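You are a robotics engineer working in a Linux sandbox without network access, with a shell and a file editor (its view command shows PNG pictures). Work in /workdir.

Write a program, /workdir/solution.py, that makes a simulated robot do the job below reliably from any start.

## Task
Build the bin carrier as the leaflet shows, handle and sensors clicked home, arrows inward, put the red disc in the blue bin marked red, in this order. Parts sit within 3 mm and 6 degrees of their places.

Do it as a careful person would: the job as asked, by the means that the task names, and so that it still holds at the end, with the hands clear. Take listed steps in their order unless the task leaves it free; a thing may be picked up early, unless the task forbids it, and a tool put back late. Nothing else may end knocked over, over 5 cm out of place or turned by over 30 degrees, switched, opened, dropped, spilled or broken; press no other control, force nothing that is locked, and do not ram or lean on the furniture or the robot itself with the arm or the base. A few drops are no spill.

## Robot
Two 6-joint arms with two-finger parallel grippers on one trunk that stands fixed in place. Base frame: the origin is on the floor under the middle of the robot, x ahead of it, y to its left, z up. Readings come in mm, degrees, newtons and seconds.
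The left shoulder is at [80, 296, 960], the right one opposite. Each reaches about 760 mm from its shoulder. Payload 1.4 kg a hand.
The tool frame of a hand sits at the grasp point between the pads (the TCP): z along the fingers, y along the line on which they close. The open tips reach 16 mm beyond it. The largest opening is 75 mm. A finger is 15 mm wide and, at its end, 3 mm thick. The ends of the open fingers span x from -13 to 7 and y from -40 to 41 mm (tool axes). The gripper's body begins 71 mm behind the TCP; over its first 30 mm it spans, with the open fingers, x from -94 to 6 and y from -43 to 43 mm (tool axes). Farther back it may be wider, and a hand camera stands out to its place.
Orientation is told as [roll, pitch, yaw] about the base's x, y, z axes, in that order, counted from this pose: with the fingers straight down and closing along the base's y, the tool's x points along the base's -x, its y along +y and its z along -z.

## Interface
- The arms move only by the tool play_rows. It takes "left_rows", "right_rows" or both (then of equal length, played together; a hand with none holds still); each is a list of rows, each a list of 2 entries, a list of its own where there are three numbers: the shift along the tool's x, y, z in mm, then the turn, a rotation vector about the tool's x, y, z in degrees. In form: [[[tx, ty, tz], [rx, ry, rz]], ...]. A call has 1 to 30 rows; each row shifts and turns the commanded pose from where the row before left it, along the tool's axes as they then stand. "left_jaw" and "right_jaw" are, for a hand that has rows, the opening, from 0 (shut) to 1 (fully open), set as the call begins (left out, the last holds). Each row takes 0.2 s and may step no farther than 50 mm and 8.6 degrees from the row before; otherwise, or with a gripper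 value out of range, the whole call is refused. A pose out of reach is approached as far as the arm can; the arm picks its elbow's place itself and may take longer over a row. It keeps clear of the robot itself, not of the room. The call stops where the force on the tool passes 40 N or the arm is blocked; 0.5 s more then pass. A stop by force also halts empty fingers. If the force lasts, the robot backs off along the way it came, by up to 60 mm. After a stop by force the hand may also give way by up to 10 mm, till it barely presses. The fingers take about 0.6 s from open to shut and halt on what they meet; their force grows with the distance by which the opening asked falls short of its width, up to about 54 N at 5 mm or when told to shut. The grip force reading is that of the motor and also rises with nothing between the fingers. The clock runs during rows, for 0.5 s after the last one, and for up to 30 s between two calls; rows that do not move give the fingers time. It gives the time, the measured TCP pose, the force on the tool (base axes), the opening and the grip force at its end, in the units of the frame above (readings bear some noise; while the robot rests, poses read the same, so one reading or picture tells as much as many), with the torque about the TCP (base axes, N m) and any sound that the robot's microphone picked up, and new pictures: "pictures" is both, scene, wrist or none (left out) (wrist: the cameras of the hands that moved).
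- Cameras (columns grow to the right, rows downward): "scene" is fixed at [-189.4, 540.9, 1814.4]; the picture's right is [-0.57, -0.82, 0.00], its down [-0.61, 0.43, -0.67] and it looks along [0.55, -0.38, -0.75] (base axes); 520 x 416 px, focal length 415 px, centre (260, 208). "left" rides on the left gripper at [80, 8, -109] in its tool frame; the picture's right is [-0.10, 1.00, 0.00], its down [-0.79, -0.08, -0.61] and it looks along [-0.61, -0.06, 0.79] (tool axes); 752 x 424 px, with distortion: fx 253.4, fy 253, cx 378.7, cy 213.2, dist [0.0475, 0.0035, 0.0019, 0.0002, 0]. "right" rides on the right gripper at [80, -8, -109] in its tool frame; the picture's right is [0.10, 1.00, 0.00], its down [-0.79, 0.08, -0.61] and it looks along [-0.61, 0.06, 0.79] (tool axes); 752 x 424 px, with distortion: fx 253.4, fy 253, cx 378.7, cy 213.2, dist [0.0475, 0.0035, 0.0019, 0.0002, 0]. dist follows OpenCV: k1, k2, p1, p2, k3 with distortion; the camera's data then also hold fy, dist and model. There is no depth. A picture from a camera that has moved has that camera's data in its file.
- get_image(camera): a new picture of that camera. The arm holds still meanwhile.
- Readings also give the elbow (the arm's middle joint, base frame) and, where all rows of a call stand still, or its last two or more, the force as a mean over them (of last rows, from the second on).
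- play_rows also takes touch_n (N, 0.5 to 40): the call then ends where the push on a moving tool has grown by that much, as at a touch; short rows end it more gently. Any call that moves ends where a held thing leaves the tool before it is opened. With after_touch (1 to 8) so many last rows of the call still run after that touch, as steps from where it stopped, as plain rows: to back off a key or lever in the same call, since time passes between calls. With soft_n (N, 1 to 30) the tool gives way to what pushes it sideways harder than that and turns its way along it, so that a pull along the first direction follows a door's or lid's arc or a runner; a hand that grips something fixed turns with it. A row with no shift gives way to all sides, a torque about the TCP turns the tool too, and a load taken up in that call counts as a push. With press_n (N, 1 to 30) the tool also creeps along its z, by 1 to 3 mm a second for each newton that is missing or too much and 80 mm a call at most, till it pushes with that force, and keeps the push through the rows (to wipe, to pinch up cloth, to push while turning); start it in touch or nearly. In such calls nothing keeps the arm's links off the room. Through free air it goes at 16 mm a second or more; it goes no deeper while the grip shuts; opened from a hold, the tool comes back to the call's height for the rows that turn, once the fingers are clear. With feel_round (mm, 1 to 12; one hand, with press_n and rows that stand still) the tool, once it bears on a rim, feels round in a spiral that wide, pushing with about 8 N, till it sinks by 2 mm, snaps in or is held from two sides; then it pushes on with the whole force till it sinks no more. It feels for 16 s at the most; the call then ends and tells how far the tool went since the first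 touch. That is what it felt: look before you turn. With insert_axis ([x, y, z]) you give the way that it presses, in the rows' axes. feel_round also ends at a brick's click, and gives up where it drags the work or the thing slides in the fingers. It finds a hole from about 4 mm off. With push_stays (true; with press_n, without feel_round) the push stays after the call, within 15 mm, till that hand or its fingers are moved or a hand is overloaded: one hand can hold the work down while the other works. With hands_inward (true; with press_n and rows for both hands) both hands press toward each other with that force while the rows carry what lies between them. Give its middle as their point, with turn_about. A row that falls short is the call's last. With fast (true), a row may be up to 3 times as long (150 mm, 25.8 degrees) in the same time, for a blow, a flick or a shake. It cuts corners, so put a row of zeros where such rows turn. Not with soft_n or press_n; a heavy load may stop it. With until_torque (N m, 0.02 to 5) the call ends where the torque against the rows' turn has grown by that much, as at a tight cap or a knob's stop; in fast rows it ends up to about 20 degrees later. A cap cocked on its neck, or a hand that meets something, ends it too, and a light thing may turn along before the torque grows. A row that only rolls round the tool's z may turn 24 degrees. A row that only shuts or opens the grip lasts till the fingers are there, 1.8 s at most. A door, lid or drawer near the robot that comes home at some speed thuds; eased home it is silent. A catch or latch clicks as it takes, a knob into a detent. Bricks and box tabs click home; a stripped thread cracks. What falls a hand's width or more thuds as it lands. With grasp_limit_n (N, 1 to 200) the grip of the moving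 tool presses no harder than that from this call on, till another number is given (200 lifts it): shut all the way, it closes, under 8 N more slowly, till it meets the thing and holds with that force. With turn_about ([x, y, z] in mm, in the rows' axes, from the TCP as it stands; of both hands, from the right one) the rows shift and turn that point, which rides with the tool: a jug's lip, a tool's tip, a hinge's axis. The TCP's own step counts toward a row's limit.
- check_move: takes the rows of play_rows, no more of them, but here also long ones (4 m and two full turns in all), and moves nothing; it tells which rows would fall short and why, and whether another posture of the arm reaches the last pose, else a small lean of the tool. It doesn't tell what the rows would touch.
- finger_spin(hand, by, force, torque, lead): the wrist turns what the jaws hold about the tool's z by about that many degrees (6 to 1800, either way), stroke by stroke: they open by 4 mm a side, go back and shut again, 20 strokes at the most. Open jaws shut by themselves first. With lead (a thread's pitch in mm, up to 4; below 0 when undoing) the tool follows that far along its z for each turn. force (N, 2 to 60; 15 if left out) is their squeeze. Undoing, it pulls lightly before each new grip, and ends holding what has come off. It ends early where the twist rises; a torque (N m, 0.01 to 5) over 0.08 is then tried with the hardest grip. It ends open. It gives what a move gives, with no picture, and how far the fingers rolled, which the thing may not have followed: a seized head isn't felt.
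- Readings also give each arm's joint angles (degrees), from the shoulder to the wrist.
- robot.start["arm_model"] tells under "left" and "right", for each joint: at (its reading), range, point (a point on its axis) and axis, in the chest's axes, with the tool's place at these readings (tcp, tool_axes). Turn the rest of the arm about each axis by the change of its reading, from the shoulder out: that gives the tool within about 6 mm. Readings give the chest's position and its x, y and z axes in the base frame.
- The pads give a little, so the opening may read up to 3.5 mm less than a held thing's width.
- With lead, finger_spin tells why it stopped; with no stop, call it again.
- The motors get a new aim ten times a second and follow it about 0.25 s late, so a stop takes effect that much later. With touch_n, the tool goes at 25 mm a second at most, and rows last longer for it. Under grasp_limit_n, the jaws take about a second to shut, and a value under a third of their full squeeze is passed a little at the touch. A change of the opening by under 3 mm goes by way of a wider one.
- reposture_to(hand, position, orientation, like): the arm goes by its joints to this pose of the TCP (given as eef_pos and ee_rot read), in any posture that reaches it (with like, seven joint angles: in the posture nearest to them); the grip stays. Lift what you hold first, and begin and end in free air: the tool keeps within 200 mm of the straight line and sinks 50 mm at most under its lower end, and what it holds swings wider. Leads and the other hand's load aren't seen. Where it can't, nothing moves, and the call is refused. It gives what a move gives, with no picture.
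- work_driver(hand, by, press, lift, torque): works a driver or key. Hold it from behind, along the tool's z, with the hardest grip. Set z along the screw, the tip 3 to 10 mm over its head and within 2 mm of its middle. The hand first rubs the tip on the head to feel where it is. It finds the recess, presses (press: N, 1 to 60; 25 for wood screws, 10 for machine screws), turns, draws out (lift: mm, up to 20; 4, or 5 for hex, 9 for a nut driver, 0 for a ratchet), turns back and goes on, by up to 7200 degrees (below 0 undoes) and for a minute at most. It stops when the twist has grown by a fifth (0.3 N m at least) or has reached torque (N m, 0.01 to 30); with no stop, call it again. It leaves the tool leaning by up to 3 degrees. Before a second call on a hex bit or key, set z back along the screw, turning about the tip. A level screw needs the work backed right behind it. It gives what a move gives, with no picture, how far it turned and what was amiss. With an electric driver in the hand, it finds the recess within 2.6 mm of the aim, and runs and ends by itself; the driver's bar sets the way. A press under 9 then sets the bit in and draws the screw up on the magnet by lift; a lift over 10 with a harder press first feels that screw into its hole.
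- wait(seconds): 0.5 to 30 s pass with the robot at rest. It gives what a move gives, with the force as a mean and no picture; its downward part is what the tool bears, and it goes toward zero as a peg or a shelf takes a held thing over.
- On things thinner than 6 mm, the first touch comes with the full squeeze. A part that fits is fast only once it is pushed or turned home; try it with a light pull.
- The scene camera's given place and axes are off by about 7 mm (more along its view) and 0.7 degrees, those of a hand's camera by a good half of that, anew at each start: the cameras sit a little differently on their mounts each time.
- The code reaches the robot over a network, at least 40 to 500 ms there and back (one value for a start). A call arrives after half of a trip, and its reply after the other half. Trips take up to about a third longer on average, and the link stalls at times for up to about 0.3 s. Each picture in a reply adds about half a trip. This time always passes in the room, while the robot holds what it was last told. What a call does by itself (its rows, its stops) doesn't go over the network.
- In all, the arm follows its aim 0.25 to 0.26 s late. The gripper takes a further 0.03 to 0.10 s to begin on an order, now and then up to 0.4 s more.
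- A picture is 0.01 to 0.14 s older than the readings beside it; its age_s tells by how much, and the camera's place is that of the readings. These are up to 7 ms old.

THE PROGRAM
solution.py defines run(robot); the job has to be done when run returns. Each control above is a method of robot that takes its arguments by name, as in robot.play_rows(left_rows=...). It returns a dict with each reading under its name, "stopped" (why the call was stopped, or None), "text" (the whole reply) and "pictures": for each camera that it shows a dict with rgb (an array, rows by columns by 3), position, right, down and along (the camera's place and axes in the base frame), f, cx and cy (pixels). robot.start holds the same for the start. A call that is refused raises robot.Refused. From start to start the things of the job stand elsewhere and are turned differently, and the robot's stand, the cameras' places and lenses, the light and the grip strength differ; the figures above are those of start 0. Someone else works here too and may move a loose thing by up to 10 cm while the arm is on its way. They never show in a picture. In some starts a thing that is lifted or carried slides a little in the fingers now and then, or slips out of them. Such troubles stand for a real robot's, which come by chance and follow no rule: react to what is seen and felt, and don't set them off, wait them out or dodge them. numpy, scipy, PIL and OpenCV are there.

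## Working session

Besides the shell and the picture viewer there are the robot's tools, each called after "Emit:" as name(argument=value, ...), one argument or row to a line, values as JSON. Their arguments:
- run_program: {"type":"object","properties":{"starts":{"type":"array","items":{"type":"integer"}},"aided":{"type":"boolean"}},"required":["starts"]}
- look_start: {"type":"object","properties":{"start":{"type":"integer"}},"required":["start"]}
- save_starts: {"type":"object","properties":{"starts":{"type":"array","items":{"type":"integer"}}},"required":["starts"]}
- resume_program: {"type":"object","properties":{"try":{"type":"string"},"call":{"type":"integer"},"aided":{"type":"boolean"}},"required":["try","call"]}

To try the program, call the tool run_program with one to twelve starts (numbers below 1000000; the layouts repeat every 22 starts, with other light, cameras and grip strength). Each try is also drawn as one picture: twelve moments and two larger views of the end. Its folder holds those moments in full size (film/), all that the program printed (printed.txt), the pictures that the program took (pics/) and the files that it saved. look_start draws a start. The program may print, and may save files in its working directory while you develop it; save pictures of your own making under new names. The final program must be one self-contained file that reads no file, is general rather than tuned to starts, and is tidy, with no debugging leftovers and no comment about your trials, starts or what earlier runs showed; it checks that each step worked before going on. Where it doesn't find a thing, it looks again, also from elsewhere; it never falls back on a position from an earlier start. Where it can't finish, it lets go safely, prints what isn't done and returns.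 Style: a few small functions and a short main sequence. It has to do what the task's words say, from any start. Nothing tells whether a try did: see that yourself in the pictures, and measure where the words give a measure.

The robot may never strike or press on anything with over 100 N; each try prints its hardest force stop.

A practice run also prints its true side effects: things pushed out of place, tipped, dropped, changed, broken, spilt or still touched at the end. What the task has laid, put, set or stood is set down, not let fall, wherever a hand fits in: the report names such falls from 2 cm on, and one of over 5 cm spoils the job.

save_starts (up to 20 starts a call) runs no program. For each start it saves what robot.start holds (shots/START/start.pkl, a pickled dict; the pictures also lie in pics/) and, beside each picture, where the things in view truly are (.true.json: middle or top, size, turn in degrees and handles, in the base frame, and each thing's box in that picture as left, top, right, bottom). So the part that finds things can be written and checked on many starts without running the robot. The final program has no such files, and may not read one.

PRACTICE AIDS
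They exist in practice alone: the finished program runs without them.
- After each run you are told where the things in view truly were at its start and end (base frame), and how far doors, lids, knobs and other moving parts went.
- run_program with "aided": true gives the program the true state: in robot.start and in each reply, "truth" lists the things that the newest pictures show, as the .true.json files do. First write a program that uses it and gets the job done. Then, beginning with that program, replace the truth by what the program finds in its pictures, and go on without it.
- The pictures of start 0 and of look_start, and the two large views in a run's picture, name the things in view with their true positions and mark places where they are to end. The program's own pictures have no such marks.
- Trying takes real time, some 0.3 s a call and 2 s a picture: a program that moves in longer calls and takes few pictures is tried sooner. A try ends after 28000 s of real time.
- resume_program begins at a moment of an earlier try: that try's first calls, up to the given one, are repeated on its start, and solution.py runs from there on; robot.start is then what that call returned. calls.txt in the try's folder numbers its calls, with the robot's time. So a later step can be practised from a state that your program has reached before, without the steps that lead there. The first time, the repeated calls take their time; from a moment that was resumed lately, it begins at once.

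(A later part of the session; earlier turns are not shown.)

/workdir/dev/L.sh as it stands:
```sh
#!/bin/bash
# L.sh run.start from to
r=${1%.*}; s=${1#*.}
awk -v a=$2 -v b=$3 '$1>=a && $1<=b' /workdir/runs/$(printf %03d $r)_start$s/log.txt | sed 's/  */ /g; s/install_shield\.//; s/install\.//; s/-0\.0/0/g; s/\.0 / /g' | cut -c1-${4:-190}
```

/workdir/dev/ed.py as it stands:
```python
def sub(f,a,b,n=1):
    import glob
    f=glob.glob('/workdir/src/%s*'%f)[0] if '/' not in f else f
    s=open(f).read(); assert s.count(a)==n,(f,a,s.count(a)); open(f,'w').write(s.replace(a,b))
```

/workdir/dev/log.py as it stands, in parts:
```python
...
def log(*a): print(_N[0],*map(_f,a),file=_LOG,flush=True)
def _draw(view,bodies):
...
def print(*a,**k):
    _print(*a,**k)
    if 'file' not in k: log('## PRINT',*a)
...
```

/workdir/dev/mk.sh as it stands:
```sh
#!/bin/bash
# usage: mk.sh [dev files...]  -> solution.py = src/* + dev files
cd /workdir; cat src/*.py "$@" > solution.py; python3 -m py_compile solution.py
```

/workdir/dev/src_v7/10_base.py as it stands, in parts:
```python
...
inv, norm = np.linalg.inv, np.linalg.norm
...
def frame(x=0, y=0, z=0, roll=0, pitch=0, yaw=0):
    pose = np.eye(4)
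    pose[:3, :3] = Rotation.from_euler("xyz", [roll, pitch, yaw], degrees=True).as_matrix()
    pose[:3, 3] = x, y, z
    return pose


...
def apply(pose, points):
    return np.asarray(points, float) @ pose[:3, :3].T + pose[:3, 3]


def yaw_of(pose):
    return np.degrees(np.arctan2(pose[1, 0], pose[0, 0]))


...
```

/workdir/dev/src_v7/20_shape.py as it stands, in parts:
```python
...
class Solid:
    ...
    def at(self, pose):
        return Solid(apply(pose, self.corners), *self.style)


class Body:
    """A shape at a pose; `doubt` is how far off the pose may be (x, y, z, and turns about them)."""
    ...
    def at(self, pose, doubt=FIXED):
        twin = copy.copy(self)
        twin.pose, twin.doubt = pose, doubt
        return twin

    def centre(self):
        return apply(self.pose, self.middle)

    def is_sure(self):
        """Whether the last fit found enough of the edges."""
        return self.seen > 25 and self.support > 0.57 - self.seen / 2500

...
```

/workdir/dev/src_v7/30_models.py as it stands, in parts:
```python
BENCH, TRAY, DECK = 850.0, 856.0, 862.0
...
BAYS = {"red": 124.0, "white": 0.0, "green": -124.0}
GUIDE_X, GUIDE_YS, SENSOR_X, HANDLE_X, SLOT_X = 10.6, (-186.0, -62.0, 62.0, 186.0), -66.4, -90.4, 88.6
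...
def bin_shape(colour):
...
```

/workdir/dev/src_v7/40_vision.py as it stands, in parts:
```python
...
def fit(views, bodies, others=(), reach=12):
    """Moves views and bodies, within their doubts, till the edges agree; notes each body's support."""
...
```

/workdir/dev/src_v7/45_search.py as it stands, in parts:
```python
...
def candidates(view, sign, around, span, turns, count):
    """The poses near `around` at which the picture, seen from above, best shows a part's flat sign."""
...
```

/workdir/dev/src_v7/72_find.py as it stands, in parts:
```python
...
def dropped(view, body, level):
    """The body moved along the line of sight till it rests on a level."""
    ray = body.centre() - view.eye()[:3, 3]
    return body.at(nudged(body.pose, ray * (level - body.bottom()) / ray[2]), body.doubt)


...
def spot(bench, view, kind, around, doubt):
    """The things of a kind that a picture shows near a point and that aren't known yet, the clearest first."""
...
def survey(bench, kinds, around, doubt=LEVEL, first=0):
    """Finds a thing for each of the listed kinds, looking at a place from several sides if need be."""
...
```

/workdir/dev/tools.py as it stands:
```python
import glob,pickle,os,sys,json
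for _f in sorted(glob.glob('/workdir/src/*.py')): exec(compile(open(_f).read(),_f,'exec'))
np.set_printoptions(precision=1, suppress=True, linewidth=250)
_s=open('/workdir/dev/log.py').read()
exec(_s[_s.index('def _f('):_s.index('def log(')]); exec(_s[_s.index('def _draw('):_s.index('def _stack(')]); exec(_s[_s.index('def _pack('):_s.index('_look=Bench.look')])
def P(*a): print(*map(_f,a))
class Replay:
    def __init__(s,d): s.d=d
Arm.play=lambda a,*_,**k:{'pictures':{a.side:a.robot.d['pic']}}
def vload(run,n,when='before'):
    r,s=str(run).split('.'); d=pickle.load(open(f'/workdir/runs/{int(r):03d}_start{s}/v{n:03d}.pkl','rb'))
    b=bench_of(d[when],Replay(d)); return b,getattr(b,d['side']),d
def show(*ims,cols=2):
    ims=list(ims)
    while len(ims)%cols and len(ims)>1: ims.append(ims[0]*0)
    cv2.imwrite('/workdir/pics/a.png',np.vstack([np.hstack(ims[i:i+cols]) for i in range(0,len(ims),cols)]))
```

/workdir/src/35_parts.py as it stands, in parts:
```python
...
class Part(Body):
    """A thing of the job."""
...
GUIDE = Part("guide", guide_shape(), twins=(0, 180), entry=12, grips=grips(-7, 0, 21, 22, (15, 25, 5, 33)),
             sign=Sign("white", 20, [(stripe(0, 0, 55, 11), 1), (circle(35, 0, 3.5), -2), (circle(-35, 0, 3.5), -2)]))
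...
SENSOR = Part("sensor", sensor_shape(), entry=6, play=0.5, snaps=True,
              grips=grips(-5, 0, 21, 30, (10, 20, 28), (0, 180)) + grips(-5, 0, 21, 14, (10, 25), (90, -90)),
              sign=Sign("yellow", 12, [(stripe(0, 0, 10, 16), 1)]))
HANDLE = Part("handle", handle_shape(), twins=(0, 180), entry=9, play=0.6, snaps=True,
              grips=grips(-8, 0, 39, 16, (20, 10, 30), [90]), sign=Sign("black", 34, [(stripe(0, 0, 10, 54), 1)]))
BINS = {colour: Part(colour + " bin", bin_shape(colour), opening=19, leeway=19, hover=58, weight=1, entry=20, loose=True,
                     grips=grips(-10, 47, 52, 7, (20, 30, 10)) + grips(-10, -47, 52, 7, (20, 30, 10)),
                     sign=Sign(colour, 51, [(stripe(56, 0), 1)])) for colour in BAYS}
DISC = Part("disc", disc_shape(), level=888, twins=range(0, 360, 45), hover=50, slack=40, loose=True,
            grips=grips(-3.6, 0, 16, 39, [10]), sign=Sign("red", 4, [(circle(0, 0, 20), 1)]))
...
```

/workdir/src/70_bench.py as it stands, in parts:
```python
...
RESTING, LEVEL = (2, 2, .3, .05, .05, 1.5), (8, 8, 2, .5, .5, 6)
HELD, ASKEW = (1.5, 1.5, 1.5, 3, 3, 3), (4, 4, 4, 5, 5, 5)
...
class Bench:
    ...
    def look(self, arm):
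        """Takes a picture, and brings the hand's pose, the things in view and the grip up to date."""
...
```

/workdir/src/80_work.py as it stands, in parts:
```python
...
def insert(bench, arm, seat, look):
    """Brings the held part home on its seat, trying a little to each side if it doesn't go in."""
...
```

```bash
cd /workdir && cat > /tmp/t.py <<'EOF'
exec(open('/workdir/dev/tools.py').read())
ims=[]
for n,around,doubt in ((23,(410,-470),LEVEL),(90,(390,-320),ASKEW)):
    b,arm,d=vload('31.81',n); v=b.look(arm)
    for kind in ([GUIDE,SENSOR,DISC,HANDLE] if n==23 else [HANDLE]):
        got=spot(b,v,kind,around,doubt)
        for p in got: P(n,p.name,p.pose,p.support*100,p.seen,p.missed)
        b.parts+=got
    ims.append(_draw(v,b.parts))
show(*ims)
EOF
python3 /tmp/t.py; grep -h 'REFOUND' runs/0[123]*/log.txt | awk '{print $4, $NF}' | sort | awk '{split($2,a,"/"); if (a[1]<0.75) printf "%s:%s ", $1,$2}' | cut -c1-1500
```

```text
23 guide <393.3 -393.6 856.7 0.3 -0.2 -1.8> 98.2 147 1
23 guide <396.3 -289.4 856.4 0.3 -0.0 -1.8> 86.7 150 19
23 guide <391.6 -445.8 857.5 0.7 0.1 -1.8> 91.8 133 9
23 guide <394.8 -341.6 856.5 0.0 -0.2 -1.9> 87.0 139 16
23 sensor <438.6 -505.1 853.1 -0.2 -0.2 -2.0> 99.0 104 0
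23 sensor <391.3 -503.6 854.1 -0.3 -0.1 -1.5> 98.9 103 0
23 disc <388.4 -567.4 889.3 -0.1 0.3 -89.9> 98.5 68 0
23 handle <387.3 -624.4 855.7 0.0 0.2 -91.6> 97.3 73 0
23 handle <390.7 -322.2 854.7 -0.0 -0.0 -91.8> 55.3 50 30
90 handle <277.3 -370.9 862.7 -3.5 1.0 -0.4> 57.4 67 45
disc:0.61/48 disc:0.67/49 disc:0.67/55 disc:0.69/57 guide:0.52/137 guide:0.54/107 guide:0.54/126 guide:0.54/129 guide:0.56/124 guide:0.56/130 guide:0.58/143 guide:0.58/144 guide:0.58/71 guide:0.59/126 guide:0.60/133 guide:0.61/141 guide:0.64/147 guide:0.64/152 guide:0.66/136 guide:0.66/142 guide:0.66/89 guide:0.67/137 guide:0.67/141 guide:0.69/149 guide:0.72/135 guide:0.72/145 guide:0.73/134 handle:0.57/67 shield:0.42/63 shield:0.43/93 shield:0.49/110 shield:0.52/81 shield:0.70/97 shield:0.71/62 shield:0.71/63 white:0.59/142 
```

View /workdir/pics/a.png

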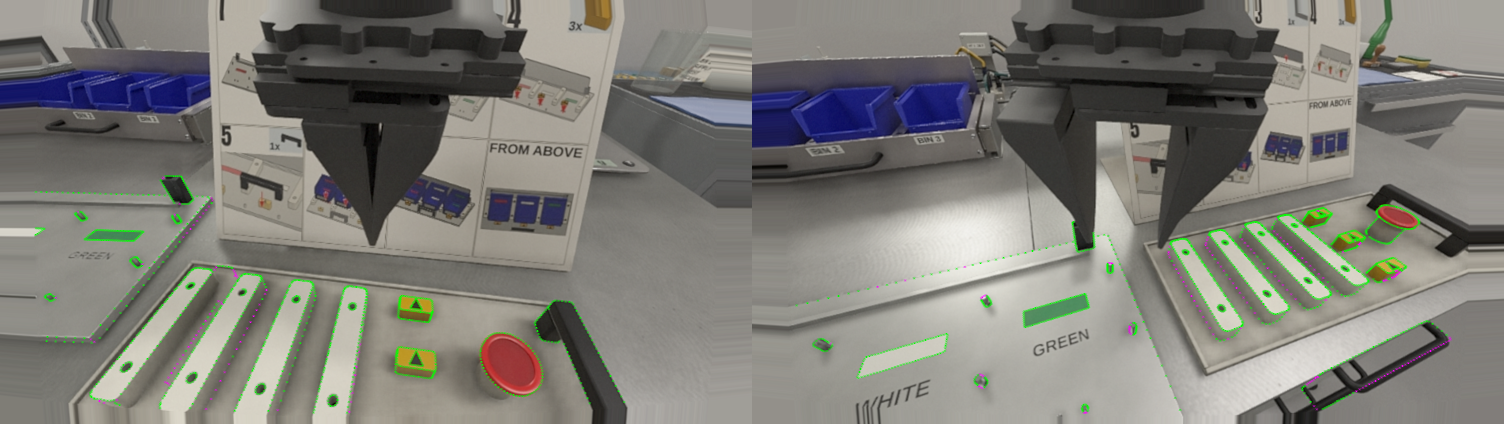

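```bash
cd /workdir && cat > /tmp/t.py <<'EOF'
exec(open('/workdir/dev/tools.py').read())
b,arm,d=vload('31.81',25)
for p in b.parts: P(p.name,p.pose)
b,arm,d=vload('31.81',23); v=b.look(arm)
for kind in [GUIDE,SENSOR,DISC,HANDLE]:
    got=spot(b,v,kind,(410,-470),LEVEL)
    for p in got: P(p.name,p.pose,p.support*100,p.seen,p.missed)
    b.parts+=[kind.at(frame(*part.pose[:2, 3], kind.level, yaw=yaw_of(part.pose)), RESTING) for part in got]
b.parts=[p for p in b.parts if p.name!='handle']
for pose in candidates(v, HANDLE.sign, frame(410,-470, HANDLE.level), 240, range(-90,90,6), 8):
    t=dropped(v,HANDLE.at(pose,LEVEL),TRAY)
    for r in (18,8): fit([v],[t],b.parts,r)
    P(pose,t.pose,t.support*100,t.seen,t.missed)
EOF
python3 /tmp/t.py; ls dev shots | head -70 | tr '\n' ' '
```

```text
plate <467.5 -20.4 862.0 0.0 -0.0 4.3>
guide <393.1 -393.7 856.0 0.0 0.0 -1.9>
guide <396.2 -289.4 856.0 0.0 0.0 -1.9>
guide <391.4 -445.8 856.0 0.0 0.0 -1.8>
guide <394.6 -341.7 856.0 0.0 0.0 -1.9>
sensor <438.4 -505.1 856.0 0.0 0.0 -2.1>
sensor <391.1 -503.6 856.0 0.0 0.0 -1.5>
disc <388.2 -567.4 888.0 0.0 0.0 6.2>
handle <390.6 -322.2 856.0 0.0 0.0 -91.9>
guide <393.3 -393.6 856.7 0.3 -0.2 -1.8> 98.2 147 1
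guide <396.3 -289.4 856.4 0.3 -0.0 -1.8> 86.7 150 19
guide <391.6 -445.8 857.5 0.7 0.1 -1.8> 91.8 133 9
guide <394.8 -341.6 856.5 0.0 -0.2 -1.9> 87.0 139 16
sensor <438.6 -505.1 853.1 -0.2 -0.2 -2.0> 99.0 104 0
sensor <391.3 -503.6 854.1 -0.3 -0.1 -1.5> 98.9 103 0
disc <388.4 -567.4 889.3 -0.1 0.3 -89.9> 98.5 68 0
handle <387.3 -624.4 855.7 0.0 0.2 -91.6> 97.3 73 0
<381.5 -324.5 856.0 0.0 0.0 -90.0> <390.8 -322.2 854.7 -0.0 -0.0 -91.8> 55.3 50 30
<588.6 -290.1 856.0 0.0 0.0 -24.0> <585.8 -298.9 853.7 -0.0 -0.0 -28.8> 11.4 37 87
<380.0 -372.5 856.0 0.0 0.0 -90.0> <389.1 -370.2 855.3 0.0 -0.0 -91.9> 35.9 42 41
<423.5 -624.5 856.0 0.0 0.0 -90.0> <421.8 -625.8 855.3 -0.1 -0.0 -91.7> 42.4 55 50
<426.5 -324.5 856.0 0.0 0.0 -90.0> <425.2 -327.7 854.4 -0.2 0.0 -97.8> 21.7 30 73
<567.6 -677.0 856.0 0.0 0.0 60.0> <558.3 -676.8 854.8 -0.1 0.0 66.5> 24.7 35 91
<404.0 -624.5 856.0 0.0 0.0 -90.0> <387.3 -624.4 855.7 0.0 0.2 -91.7> 97.3 73 0
<572.7 -609.8 856.0 0.0 0.0 66.0> <560.9 -607.1 855.2 -0.2 0.2 56.8> 25.2 36 100
dev: L.sh S.sh ba0.py binP.pkl binV.pkl cal.pkl cal2.pkl crop.py drop.py drop2.py e.py e1.py e2.py e3.py e4.py e5.py e6.py e7.py e8.py e9.py ed.py fake.py kin.py lib0.py log.py mk.sh mont.py moves.py r.py slides.py src_v1 src_v2 src_v3 src_v4 src_v5 src_v6 src_v7 state.py state.sh t0.py t1.py t10.py t11.py t12.py t13.py t14.py t15.py t16.py t17.py t18.py t19.py t2.py t3.py t4.py t5.py t6.py t7.py t8.py t9.py tools.py tr.py txt.py v.py x.py y.py  shots: 0 1 
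```

```bash
cd /workdir && cat > /tmp/t.py <<'EOF'
exec(open('/workdir/dev/tools.py').read())
import re
from multiprocessing import Pool
def one(f):
    out=[]
    m=re.search(r'(\d+)_start(\d+)',f); run='%d.%s'%(int(m[1]),m[2])
    L=open(f).read().split('\n')
    ns=[int(l.split()[0])+1 for l in L if 'take_stock.survey.travel' in l]
    for n in ns:
        try: b,arm,d=vload(run,n)
        except Exception as e: continue
        v=b.look(arm); b.parts=[b.plate]
        tr=d['truth'] or []
        if isinstance(tr,dict): tr=sum([t if isinstance(t,list) else t.get('things',[]) for t in tr.values()],[])
        for kind in ([GUIDE,SENSOR,DISC,HANDLE] if arm.side=='right' else [BINS[c] for c in ('red','green','white')]):
            got=spot(b,v,kind,(410,-470) if arm.side=='right' else (420,430),LEVEL)
            key={'guide':'bin guide','sensor':'bin sensor','disc':'red disc','handle':'pull handle'}.get(kind.name,'carrier bin')
            for p in got:
                ok=any(t['name']==key and 'middle' in t and norm((np.array(t['middle'])-p.centre())[:2])<22 for t in tr)
                out.append((kind.name,ok,round(float(p.support),2),int(p.seen),run,n))
                if ok: b.parts.append(p)
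    return out
fs=sorted(glob.glob('/workdir/runs/02[0246]_*/log.txt')+glob.glob('/workdir/runs/031_*/log.txt'))
res=sum(Pool(2).map(one,fs),[])
pickle.dump(res,open('/tmp/res.pkl','wb'))
for name in sorted({r[0] for r in res}):
    t=[r[2] for r in res if r[0]==name and r[1]]
    print(name,len(t),np.percentile(t,[0,2,5,10,50])*100 if t else '', 'ghosts',[r[2:] for r in res if r[0]==name and not r[1]][:12])
EOF
python3 -c "
import pickle;d=pickle.load(open('runs/031_start81/v023.pkl','rb'));print(str(d['truth'])[:400])"; time OMP_NUM_THREADS=1 python3 /tmp/t.py | cut -c1-600
```

```text
[{'name': 'carrier plate', 'centre': [461.0, -19.0, 876.0], 'size': [400.0, 204.0, 52.0], 'yaw': -86.0, 'tilt': 0, 'foot_top_z': [850.0, 902.0]}, {'name': 'bin guide', 'centre': [390.0, -289.0, 866.0], 'size': [22.0, 110.0, 20.0], 'yaw': -92.0, 'tilt': 0, 'foot_top_z': [856.0, 876.0]}, {'name': 'bin guide', 'centre': [388.0, -341.0, 866.0], 'size': [22.0, 110.0, 20.0], 'yaw': -92.0, 'tilt': 0, 'fo
disc 0  ghosts [(0.98, 68, '20.18', 23), (0.98, 68, '20.18', 25), (0.98, 50, '20.18', 27), (0.98, 68, '20.18', 29), (0.98, 68, '20.19', 23), (0.98, 68, '20.19', 25), (0.97, 42, '20.19', 27), (0.98, 68, '20.19', 29), (0.96, 67, '20.3', 23), (0.98, 68, '20.8', 23), (0.98, 68, '20.8', 25), (0.98, 68, '20.8', 27)]
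green bin 0  ghosts [(0.81, 253, '20.18', 32), (0.58, 214, '20.19', 32), (0.78, 239, '20.3', 26), (0.71, 225, '20.8', 32), (0.76, 239, '22.27', 26), (0.76, 239, '22.40', 32), (0.77, 235, '22.51', 32), (0.72, 234, '22.55', 26), (0.74, 195, '22.63', 32), (0.76, 233, '22.7', 32), (0.77, 235, '24.66', 26), (0.77, 242, '24.67', 32)]
guide 0  ghosts [(0.97, 153, '20.18', 23), (0.98, 147, '20.18', 23), (0.87, 156, '20.18', 23), (0.88, 153, '20.18', 23), (0.96, 140, '20.18', 25), (0.88, 133, '20.18', 25), (0.85, 128, '20.18', 25), (0.8, 87, '20.18', 25), (0.96, 135, '20.18', 27), (0.98, 125, '20.18', 27), (0.9, 133, '20.18', 27), (0.96, 113, '20.18', 27)]
handle 0  ghosts [(0.97, 79, '20.18', 23), (0.95, 76, '20.18', 25), (0.9, 125, '20.18', 29), (0.97, 76, '20.19', 23), (0.98, 127, '20.19', 29), (0.97, 96, '20.3', 23), (0.97, 84, '20.8', 23), (0.93, 77, '20.8', 25), (0.82, 118, '20.8', 29), (0.97, 85, '22.27', 23), (0.96, 78, '22.40', 25), (0.83, 121, '22.40', 29)]
red bin 0  ghosts [(0.86, 220, '20.18', 32), (0.79, 223, '20.19', 32), (0.83, 248, '20.3', 26), (0.95, 191, '20.8', 32), (0.83, 177, '22.27', 26), (0.84, 247, '22.40', 32), (0.81, 186, '22.51', 32), (0.82, 178, '22.55', 26), (0.89, 191, '22.63', 32), (0.79, 208, '22.7', 32), (0.88, 190, '24.66', 26), (0.84, 217, '24.67', 32)]
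sensor 0  ghosts [(0.99, 104, '20.18', 23), (0.97, 102, '20.18', 23), (0.95, 101, '20.18', 25), (0.86, 97, '20.18', 25), (0.99, 104, '20.18', 27), (0.96, 102, '20.18', 27), (0.97, 103, '20.18', 29), (0.97, 103, '20.18', 29), (0.9, 99, '20.18', 29), (0.99, 104, '20.19', 23), (0.99, 103, '20.19', 23), (0.87, 98, '20.19', 25)]
white bin 0  ghosts [(0.9, 281, '20.18', 32), (0.87, 277, '20.19', 32), (0.9, 281, '20.3', 26), (0.89, 218, '20.8', 32), (0.91, 282, '22.27', 26), (0.89, 282, '22.40', 32), (0.9, 284, '22.51', 32), (0.88, 257, '22.55', 26), (0.89, 237, '22.63', 32), (0.89, 288, '22.7', 32), (0.87, 277, '24.66', 26), (0.89, 278, '24.67', 32)]
real	2m3.661s
user	3m41.294s
sys	0m1.091s
```

```bash
cd /workdir && sed -i "s/'middle' in t and norm((np.array(t\['middle'\])/'centre' in t and norm((np.array(t['centre'])/" /tmp/t.py && cp /tmp/t.py dev/spots.py && time OMP_NUM_THREADS=1 python3 /tmp/t.py | cut -c1-600
```

```text
disc 93 [82.  91.9 96.6 97.  98. ] ghosts [(0.56, 43, '26.82', 27)]
green bin 34 [53.  56.3 63.9 68.3 75.5] ghosts []
guide 365 [63. 81. 83. 84. 89.] ghosts []
handle 53 [82.  83.3 91.8 94.  97. ] ghosts [(0.57, 53, '20.18', 23), (0.55, 55, '20.8', 25), (0.57, 51, '24.69', 23), (0.55, 54, '31.77', 25), (0.55, 50, '31.81', 23), (0.58, 47, '31.85', 23)]
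red bin 34 [75. 75. 77. 79. 86.] ghosts []
sensor 222 [75.  81.4 84.  87.  99. ] ghosts []
white bin 35 [58.  76.4 85.7 87.  89. ] ghosts [(0.57, 32, '22.27', 26)]
real	2m23.224s
user	4m13.987s
sys	0m0.914s
```

```bash
cd /workdir && python3 - <<'EOF'
import sys; sys.path.insert(0,'dev')
from ed import sub
sub('20','''    def is_gone(self):''','''    def is_plain(self):
        """Whether the last fit leaves no doubt of a thing that wasn't expected there."""
        return self.is_sure() and self.support > 0.78 - self.seen / 500

    def is_gone(self):''')
sub('72','filter(Body.is_sure, trials)','filter(Body.is_plain, trials)')
sub('80','for force in (15, 25) if part.snaps else [3]:','for force in (15, 25, 5) if part.snaps else [3]:')
sub('35','''BINS = {colour: Part(colour + " bin", bin_shape(colour), opening=19, leeway=19, hover=58, weight=1, entry=20, loose=True,
                     grips=grips(-10, 47, 52, 7, (20, 30, 10)) + grips(-10, -47, 52, 7, (20, 30, 10)),
''','''BINS = {colour: Part(colour + " bin", bin_shape(colour), opening=19, leeway=19, hover=58, weight=1, entry=20,
                     loose=True, grips=grips(-10, 47, 52, 7, (20, 30, 10)) + grips(-10, -47, 52, 7, (20, 30, 10)),
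''')
EOF
grep -h 'HOME.* bin' runs/031*/log.txt | awk '{printf "%s %s %s %s %s %s| ", $1,substr($4,1,1),substr($5,1,1),$7,$8,$9} NR%6==0{print ""}' | head -20; dev/L.sh 31.73 425 443 200 | head -30
```

```text
443 F g [1.9 -1.3 0.3]| 472 T g [-0.6 -1.1 0.5]| 508 T w [0.0 0.1 0.4]| 539 T r [-0.7 -0.4 0.1]| 572 T g [-0.8 -1.2 0.5]| 574 T w [-0.2 -0.1 0.5]| 
576 T r [-0.4 -1.1 0.4]| 424 T g [-1.5 0.6 0.4]| 455 T w [-0.3 1.2 0.5]| 487 T r [0.4 1.3 0.4]| 516 T g [-1.7 0.6 0.6]| 518 T w [-0.5 1.1 0.9]| 
520 T r [0.4 1.1 1.1]| 384 T g [0.3 1.0 0.5]| 414 T w [0.7 -0.2 0.5]| 443 T r [1.7 0.0 0.3]| 472 T g [0.2 1.0 1.0]| 474 T w [0.5 -0.5 1.2]| 
476 T r [1.6 -1.2 1.3]| 464 T g [1.5 -0.3 0.5]| 494 T w [0.9 1.0 0.4]| 521 T r [0.7 -0.7 0.3]| 551 T g [1.3 -0.4 0.7]| 553 T w [0.7 0.8 0.8]| 
555 T r [0.5 -0.9 0.9]| 400 T g [0.3 -0.2 0.2]| 434 T w [-0.0 -0.3 0.5]| 463 T r [0.7 0.2 0.2]| 494 T g [0.2 -0.1 0.6]| 496 T w [-0.2 -0.6 0.8]| 
498 T r [0.8 -0.3 0.9]| 397 T g [1.4 -0.8 0.4]| 428 T w [0.6 0.5 0.4]| 467 T r [1.9 0.6 0.3]| 499 T g [1.2 -0.6 0.8]| 501 T w [0.3 0.3 0.9]| 
503 T r [1.6 0.4 1.0]| 371 T g [-0.2 0.0 0.5]| 400 T w [-0.1 -0.1 0.3]| 437 T r [1.3 0.4 0.2]| 470 T g [-0.3 0.4 0.5]| 472 T w [-0.4 0.0 0.6]| 
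474 T r [1.2 0.2 0.7]| 417 T g [0.2 1.2 0.3]| 449 T w [-0.2 0.6 0.4]| 480 T r [-0.1 1.1 0.5]| 512 T g [0.2 1.1 0.4]| 514 T w [-0.3 0.7 0.6]| 
516 T r [0.1 -0.8 1.0]| 425 insert.settle.move l <391.7 -100.6 945.5 -4.7 -30.5 -0.6> w 7.8 F [-0.7 -0.1 -0.3] off [0.1 -4.1 33.2 -0.6 -0.2 0.2]
426 insert.settle.move l <391.2 -98.4 938 -3.9 -30 -0.9> w 7.8 F [3.4 -5.6 1.0] off [-0.8 -1.3 25.2 0 0.2 0.2]
427 look l local [-7.1 0.1 -4.4 0.5 -0.2 -1.0] pl:0.93/459 G:0.75/212 sh:0.42/90 off [-3.2 -2.6 24.5 0.1 0.1 -0.1] grip <-9.5 46.2 50.9 -4 -30.3 1.7>
428 insert.engage.dab l <391.9 -102.3 931.3 -5.2 -30.6 -0.4> w 7.8 F [-5.8 7.9 -1.9] off [0.3 -6.2 19.4 -1 -0.3 0.1]
429 insert.engage.dab l <389.8 -95.6 925.5 -3.3 -29.4 -1.5> w 7.8 F [1.5 -3.3 0.6] off [-2.9 1.9 12 0.7 0.9 0]
430 insert.engage.move l <387.9 -95.5 918.9 -2.7 -28.6 -1.9> w 7.8 F [-5.4 6.9 -2.7] off [-5.6 2.5 4.9 1.2 1.6 -0.2]
431 lower.settle.move l <390.9 -99.4 917.3 -3.6 -29.7 -1.3> w 7.8 F [-0.8 -0.1 -1.3] off [-1.5 -2.2 4.2 0.3 0.6 0]
432 lower.settle.move l <391.8 -98.5 919.7 -4.2 -30 -1.0> w 7.8 F [0.7 -1.3 -0.2] off [-0.4 -1.6 7 -0.2 0.3 0]
433 lower.settle.move l <391.9 -97.3 920.7 -4.1 -30.2 -1.0> w 7.8 F [-1.8 2 -1.3] off [0 -0.3 7.9 -0.1 0.1 0.1]
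434 look l local [-6.9 -0.2 -4.8 0.7 -0.3 -0.9] pl:0.88/421 G:0.77/202 sh:0.42/52 off [0.5 -0.9 7.6 -0.1 0 0.1] grip <-9.6 46.2 51.2 -3.8 -30.3 1.6>
435 insert.lower.dab l <391.9 -99.6 913.2 -4.4 -30.5 -1.0> w 7.8 F [2.1 -2.4 2.2] off [0.2 -3.1 0.6 -0.6 -0.2 -0.1]
436 insert.lower.dab l <392.4 -99.5 913.1 -4.1 -30.4 -1.0> w 7.8 F [1.9 -2.9 3.8] off [0.8 -2.8 0.3 -0.3 -0.2 0.0]
437 insert.lower.dab l <392.6 -97.3 912.5 -4.1 -30.4 -0.9> w 7.8 F [-4.7 5.2 -0.6] off [1.1 -0.6 -0.3 -0.3 -0.2 0.1]
438 insert.lower.dab l <392.2 -97.9 912.6 -4.1 -30.1 -1.0> w 7.8 F [-3 5.1 1.0] off [0.3 -1.1 -0.2 -0.2 0.1 0.1]
439 carry.release.move l <393.5 -98.5 913.6 -4.1 -30.1 -1.0> w 7.8 F [1.9 -3.6 0.5]
440 carry.release.jaw l <392.8 -98.9 912.7 -4.1 -30.1 -1.0> w 26.7 F [1.3 -1.4 -0.4]
441 carry.release.move l <360.6 -95.2 961.3 -3.6 -29.5 -1.5> w 26.7 F [0.3 -0.3 -0.2]
442 is_home.travel l <345.2 -145.1 978.7 -13.3 -18 3.1> w 26.7 F [-0.4 1.2 0.1]
443 look l local [-5.3 0.9 -5.3 0.9 -0.2 -0.5] pl:0.96/590 di:0.56/12 G:0.81/219 sh:0.00/94
443 ## HOME False green bin [1.9 -1.3 0.3] <12.5 -125.3 0.3 0 0 0.2> 0.81/219
443 ## PLAN t=886 cpu=63 3 right green bin [<-10 47 52 0 -20 0.0> 7] <400.9 -145 862.2 0 0 -2.6> <399.1 -143.6 861.9 0 0 -2.8>
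```

```bash
cd /workdir && cat > /tmp/t.py <<'EOF'
exec(open('/workdir/dev/tools.py').read())
import re
rows=[]
for f in sorted(glob.glob('/workdir/runs/02[0246]_*/log.txt')+glob.glob('/workdir/runs/031_*/log.txt')):
    for l in open(f):
        m=re.search(r'^(\d+) ## HOME \w+ (.*?) \[(.*?)\] <(.*?)>',l)
        if not m or m[2]=='disc': continue
        try: d=pickle.load(open(f[:-7]+'v%03d.pkl'%int(m[1]),'rb'))
        except Exception: continue
        tr=d['truth']; pl=[t for t in tr if t['name']=='carrier plate']
        if not pl: continue
        mine=d['after']['parts'][0]['pose']
        key={'guide':'bin guide','sensor':'bin sensor','shield':'splash shield','handle':'pull handle'}.get(m[2],'carrier bin')
        P0=frame(*pl[0]['centre'][:2],0,yaw=pl[0]['yaw']+90)
        me=np.array(m[4].split(),float)
        for t in tr:
            if t['name']==key:
                q=apply(inv(P0),t['centre'])
                if norm(q[:2]-me[:2])<10: rows.append((key,*q[:2]-me[:2],*np.array(m[3].split(),float)[:2],q[0]))
for k in sorted({r[0] for r in rows}):
    a=np.array([r[1:] for r in rows if r[0]==k]); print(k,len(a),'truth-mine',a[:,:2].mean(0).round(2),'sd',a[:,:2].std(0).round(2),'my offs',a[:,2:4].mean(0).round(2),a[:,2:4].std(0).round(2),'true x',a[:,4].mean().round(2))
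EOF
python3 /tmp/t.py; ls start0 start0/pics shots/0 shots/0/pics; python3 -c "
import json,glob
for f in glob.glob('shots/0/pics/*scene*.true.json'):
    d=json.load(open(f)); d=d if isinstance(d,list) else d.get('things',d)
    for t in d:
        if any(k in t['name'] for k in ('carrier','marked')): print(str(t)[:500])"
```

```text
bin guide 146 truth-mine [-0.5  0.1] sd [1.  0.8] my offs [ 0.1 -1.4] [ 2.2 10. ] true x 10.26
bin sensor 90 truth-mine [-0.6 -0.1] sd [0.7 0.6] my offs [-0.1  0.2] [0.2 0.2] true x -67.12
carrier bin 176 truth-mine [ 0.2 -0. ] sd [0.7 0.5] my offs [0.3 0.3] [1.  0.8] true x 11.18
pull handle 30 truth-mine [-0.6 -0.1] sd [0.4 0.6] my offs [-0.2  0.2] [0.3 0.1] true x -91.17
splash shield 34 truth-mine [-0.6 -0.2] sd [0.4 0.6] my offs [-0.2 -0.2] [0.3 0.3] true x 87.86
shots/0:
pics
start.pkl

shots/0/pics:
000_left.json
000_left.png
000_left.true.json
000_right.json
000_right.png
000_right.true.json
000_scene.json
000_scene.png
000_scene.true.json

start0:
pics

start0/pics:
000_left.json
000_left.png
000_right.json
000_right.png
000_scene.json
000_scene.png
{'name': 'carrier plate', 'centre': [512.0, -5.0, 876.0], 'size': [400.0, 204.0, 52.0], 'yaw': -90.0, 'tilt': 0, 'foot_top_z': [850.0, 902.0], 'box': [202, 153, 343, 223]}
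{'name': 'carrier bin', 'centre': [434.0, 569.0, 895.0], 'size': [105.0, 133.0, 78.0], 'yaw': -90.0, 'tilt': 0, 'foot_top_z': [856.0, 934.0], 'box': [67, 271, 134, 347]}
{'name': 'carrier bin', 'centre': [435.0, 432.0, 895.0], 'size': [105.0, 133.0, 78.0], 'yaw': -90.0, 'tilt': 0, 'foot_top_z': [856.0, 934.0], 'box': [121, 246, 184, 316]}
{'name': 'carrier bin', 'centre': [435.0, 295.0, 895.0], 'size': [105.0, 133.0, 78.0], 'yaw': -90.0, 'tilt': 0, 'foot_top_z': [856.0, 934.0], 'box': [170, 223, 222, 289]}
{'name': 'blue bin marked red', 'top': [442.0, 569.0, 859.0], 'size': [82.0, 92.0], 'yaw': -90.0}
```

View /workdir/runs/031_start81/film.png

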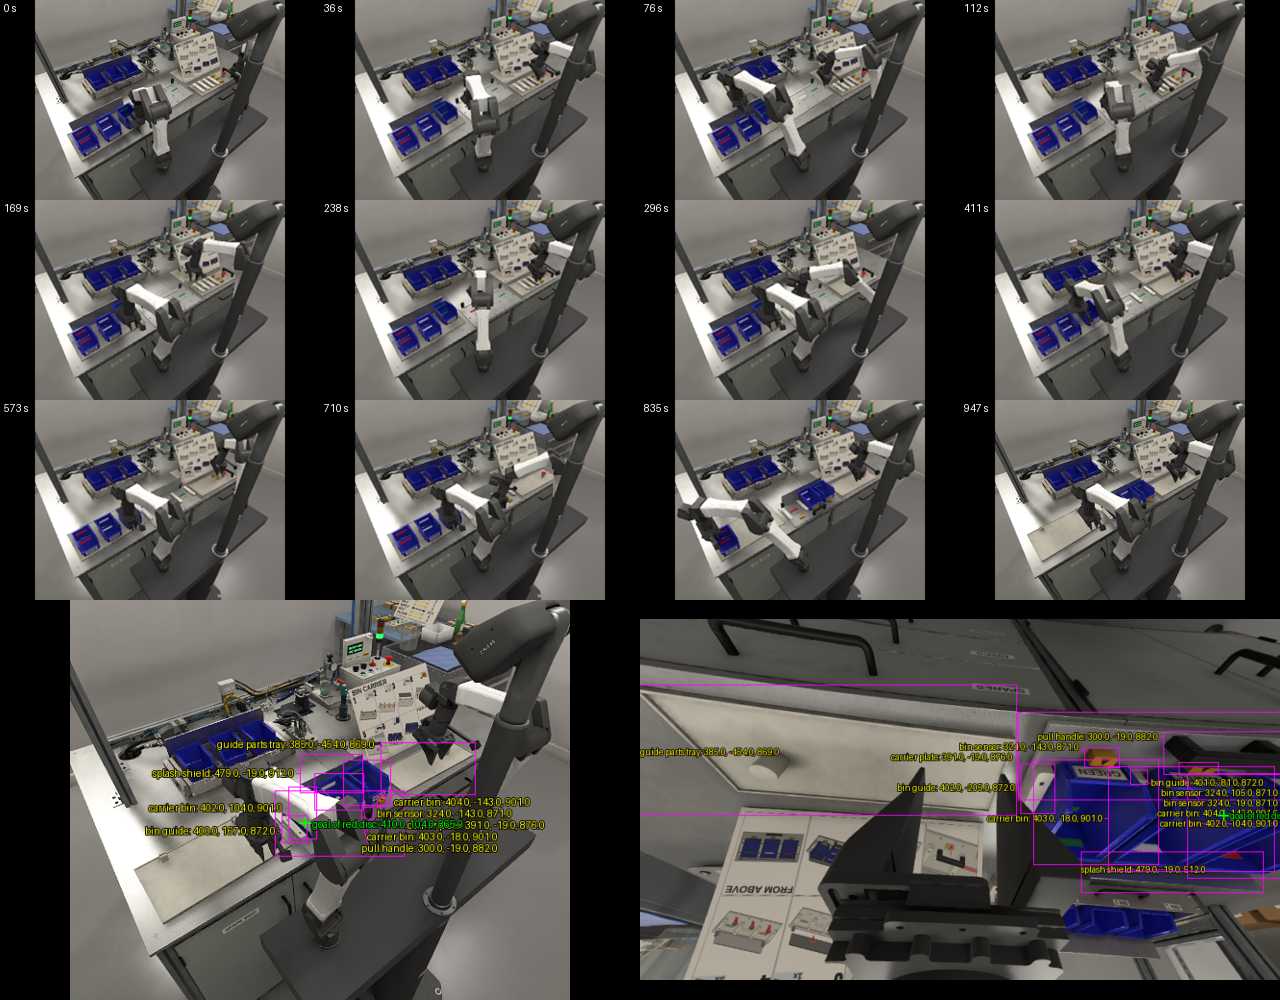

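```bash
cd /workdir && python3 - <<'EOF'
import sys; sys.path.insert(0,'dev')
from ed import sub
sub('30','GUIDE_X, GUIDE_YS, SENSOR_X, HANDLE_X, SLOT_X = 10.6, (-186.0, -62.0, 62.0, 186.0), -66.4, -90.4, 88.6',
'''GUIDE_YS = (-186.0, -62.0, 62.0, 186.0)
GUIDE_X, BIN_X, SENSOR_X, HANDLE_X, SLOT_X = 10.6, 9.8, -66.4, -90.4, 88.6''')
sub('35','frame(GUIDE_X, BAYS[colour])','frame(BIN_X, BAYS[colour])')
EOF
cat src/*.py | awk 'length>120' ; dev/mk.sh dev/log.py
```

```text
(no output)
```

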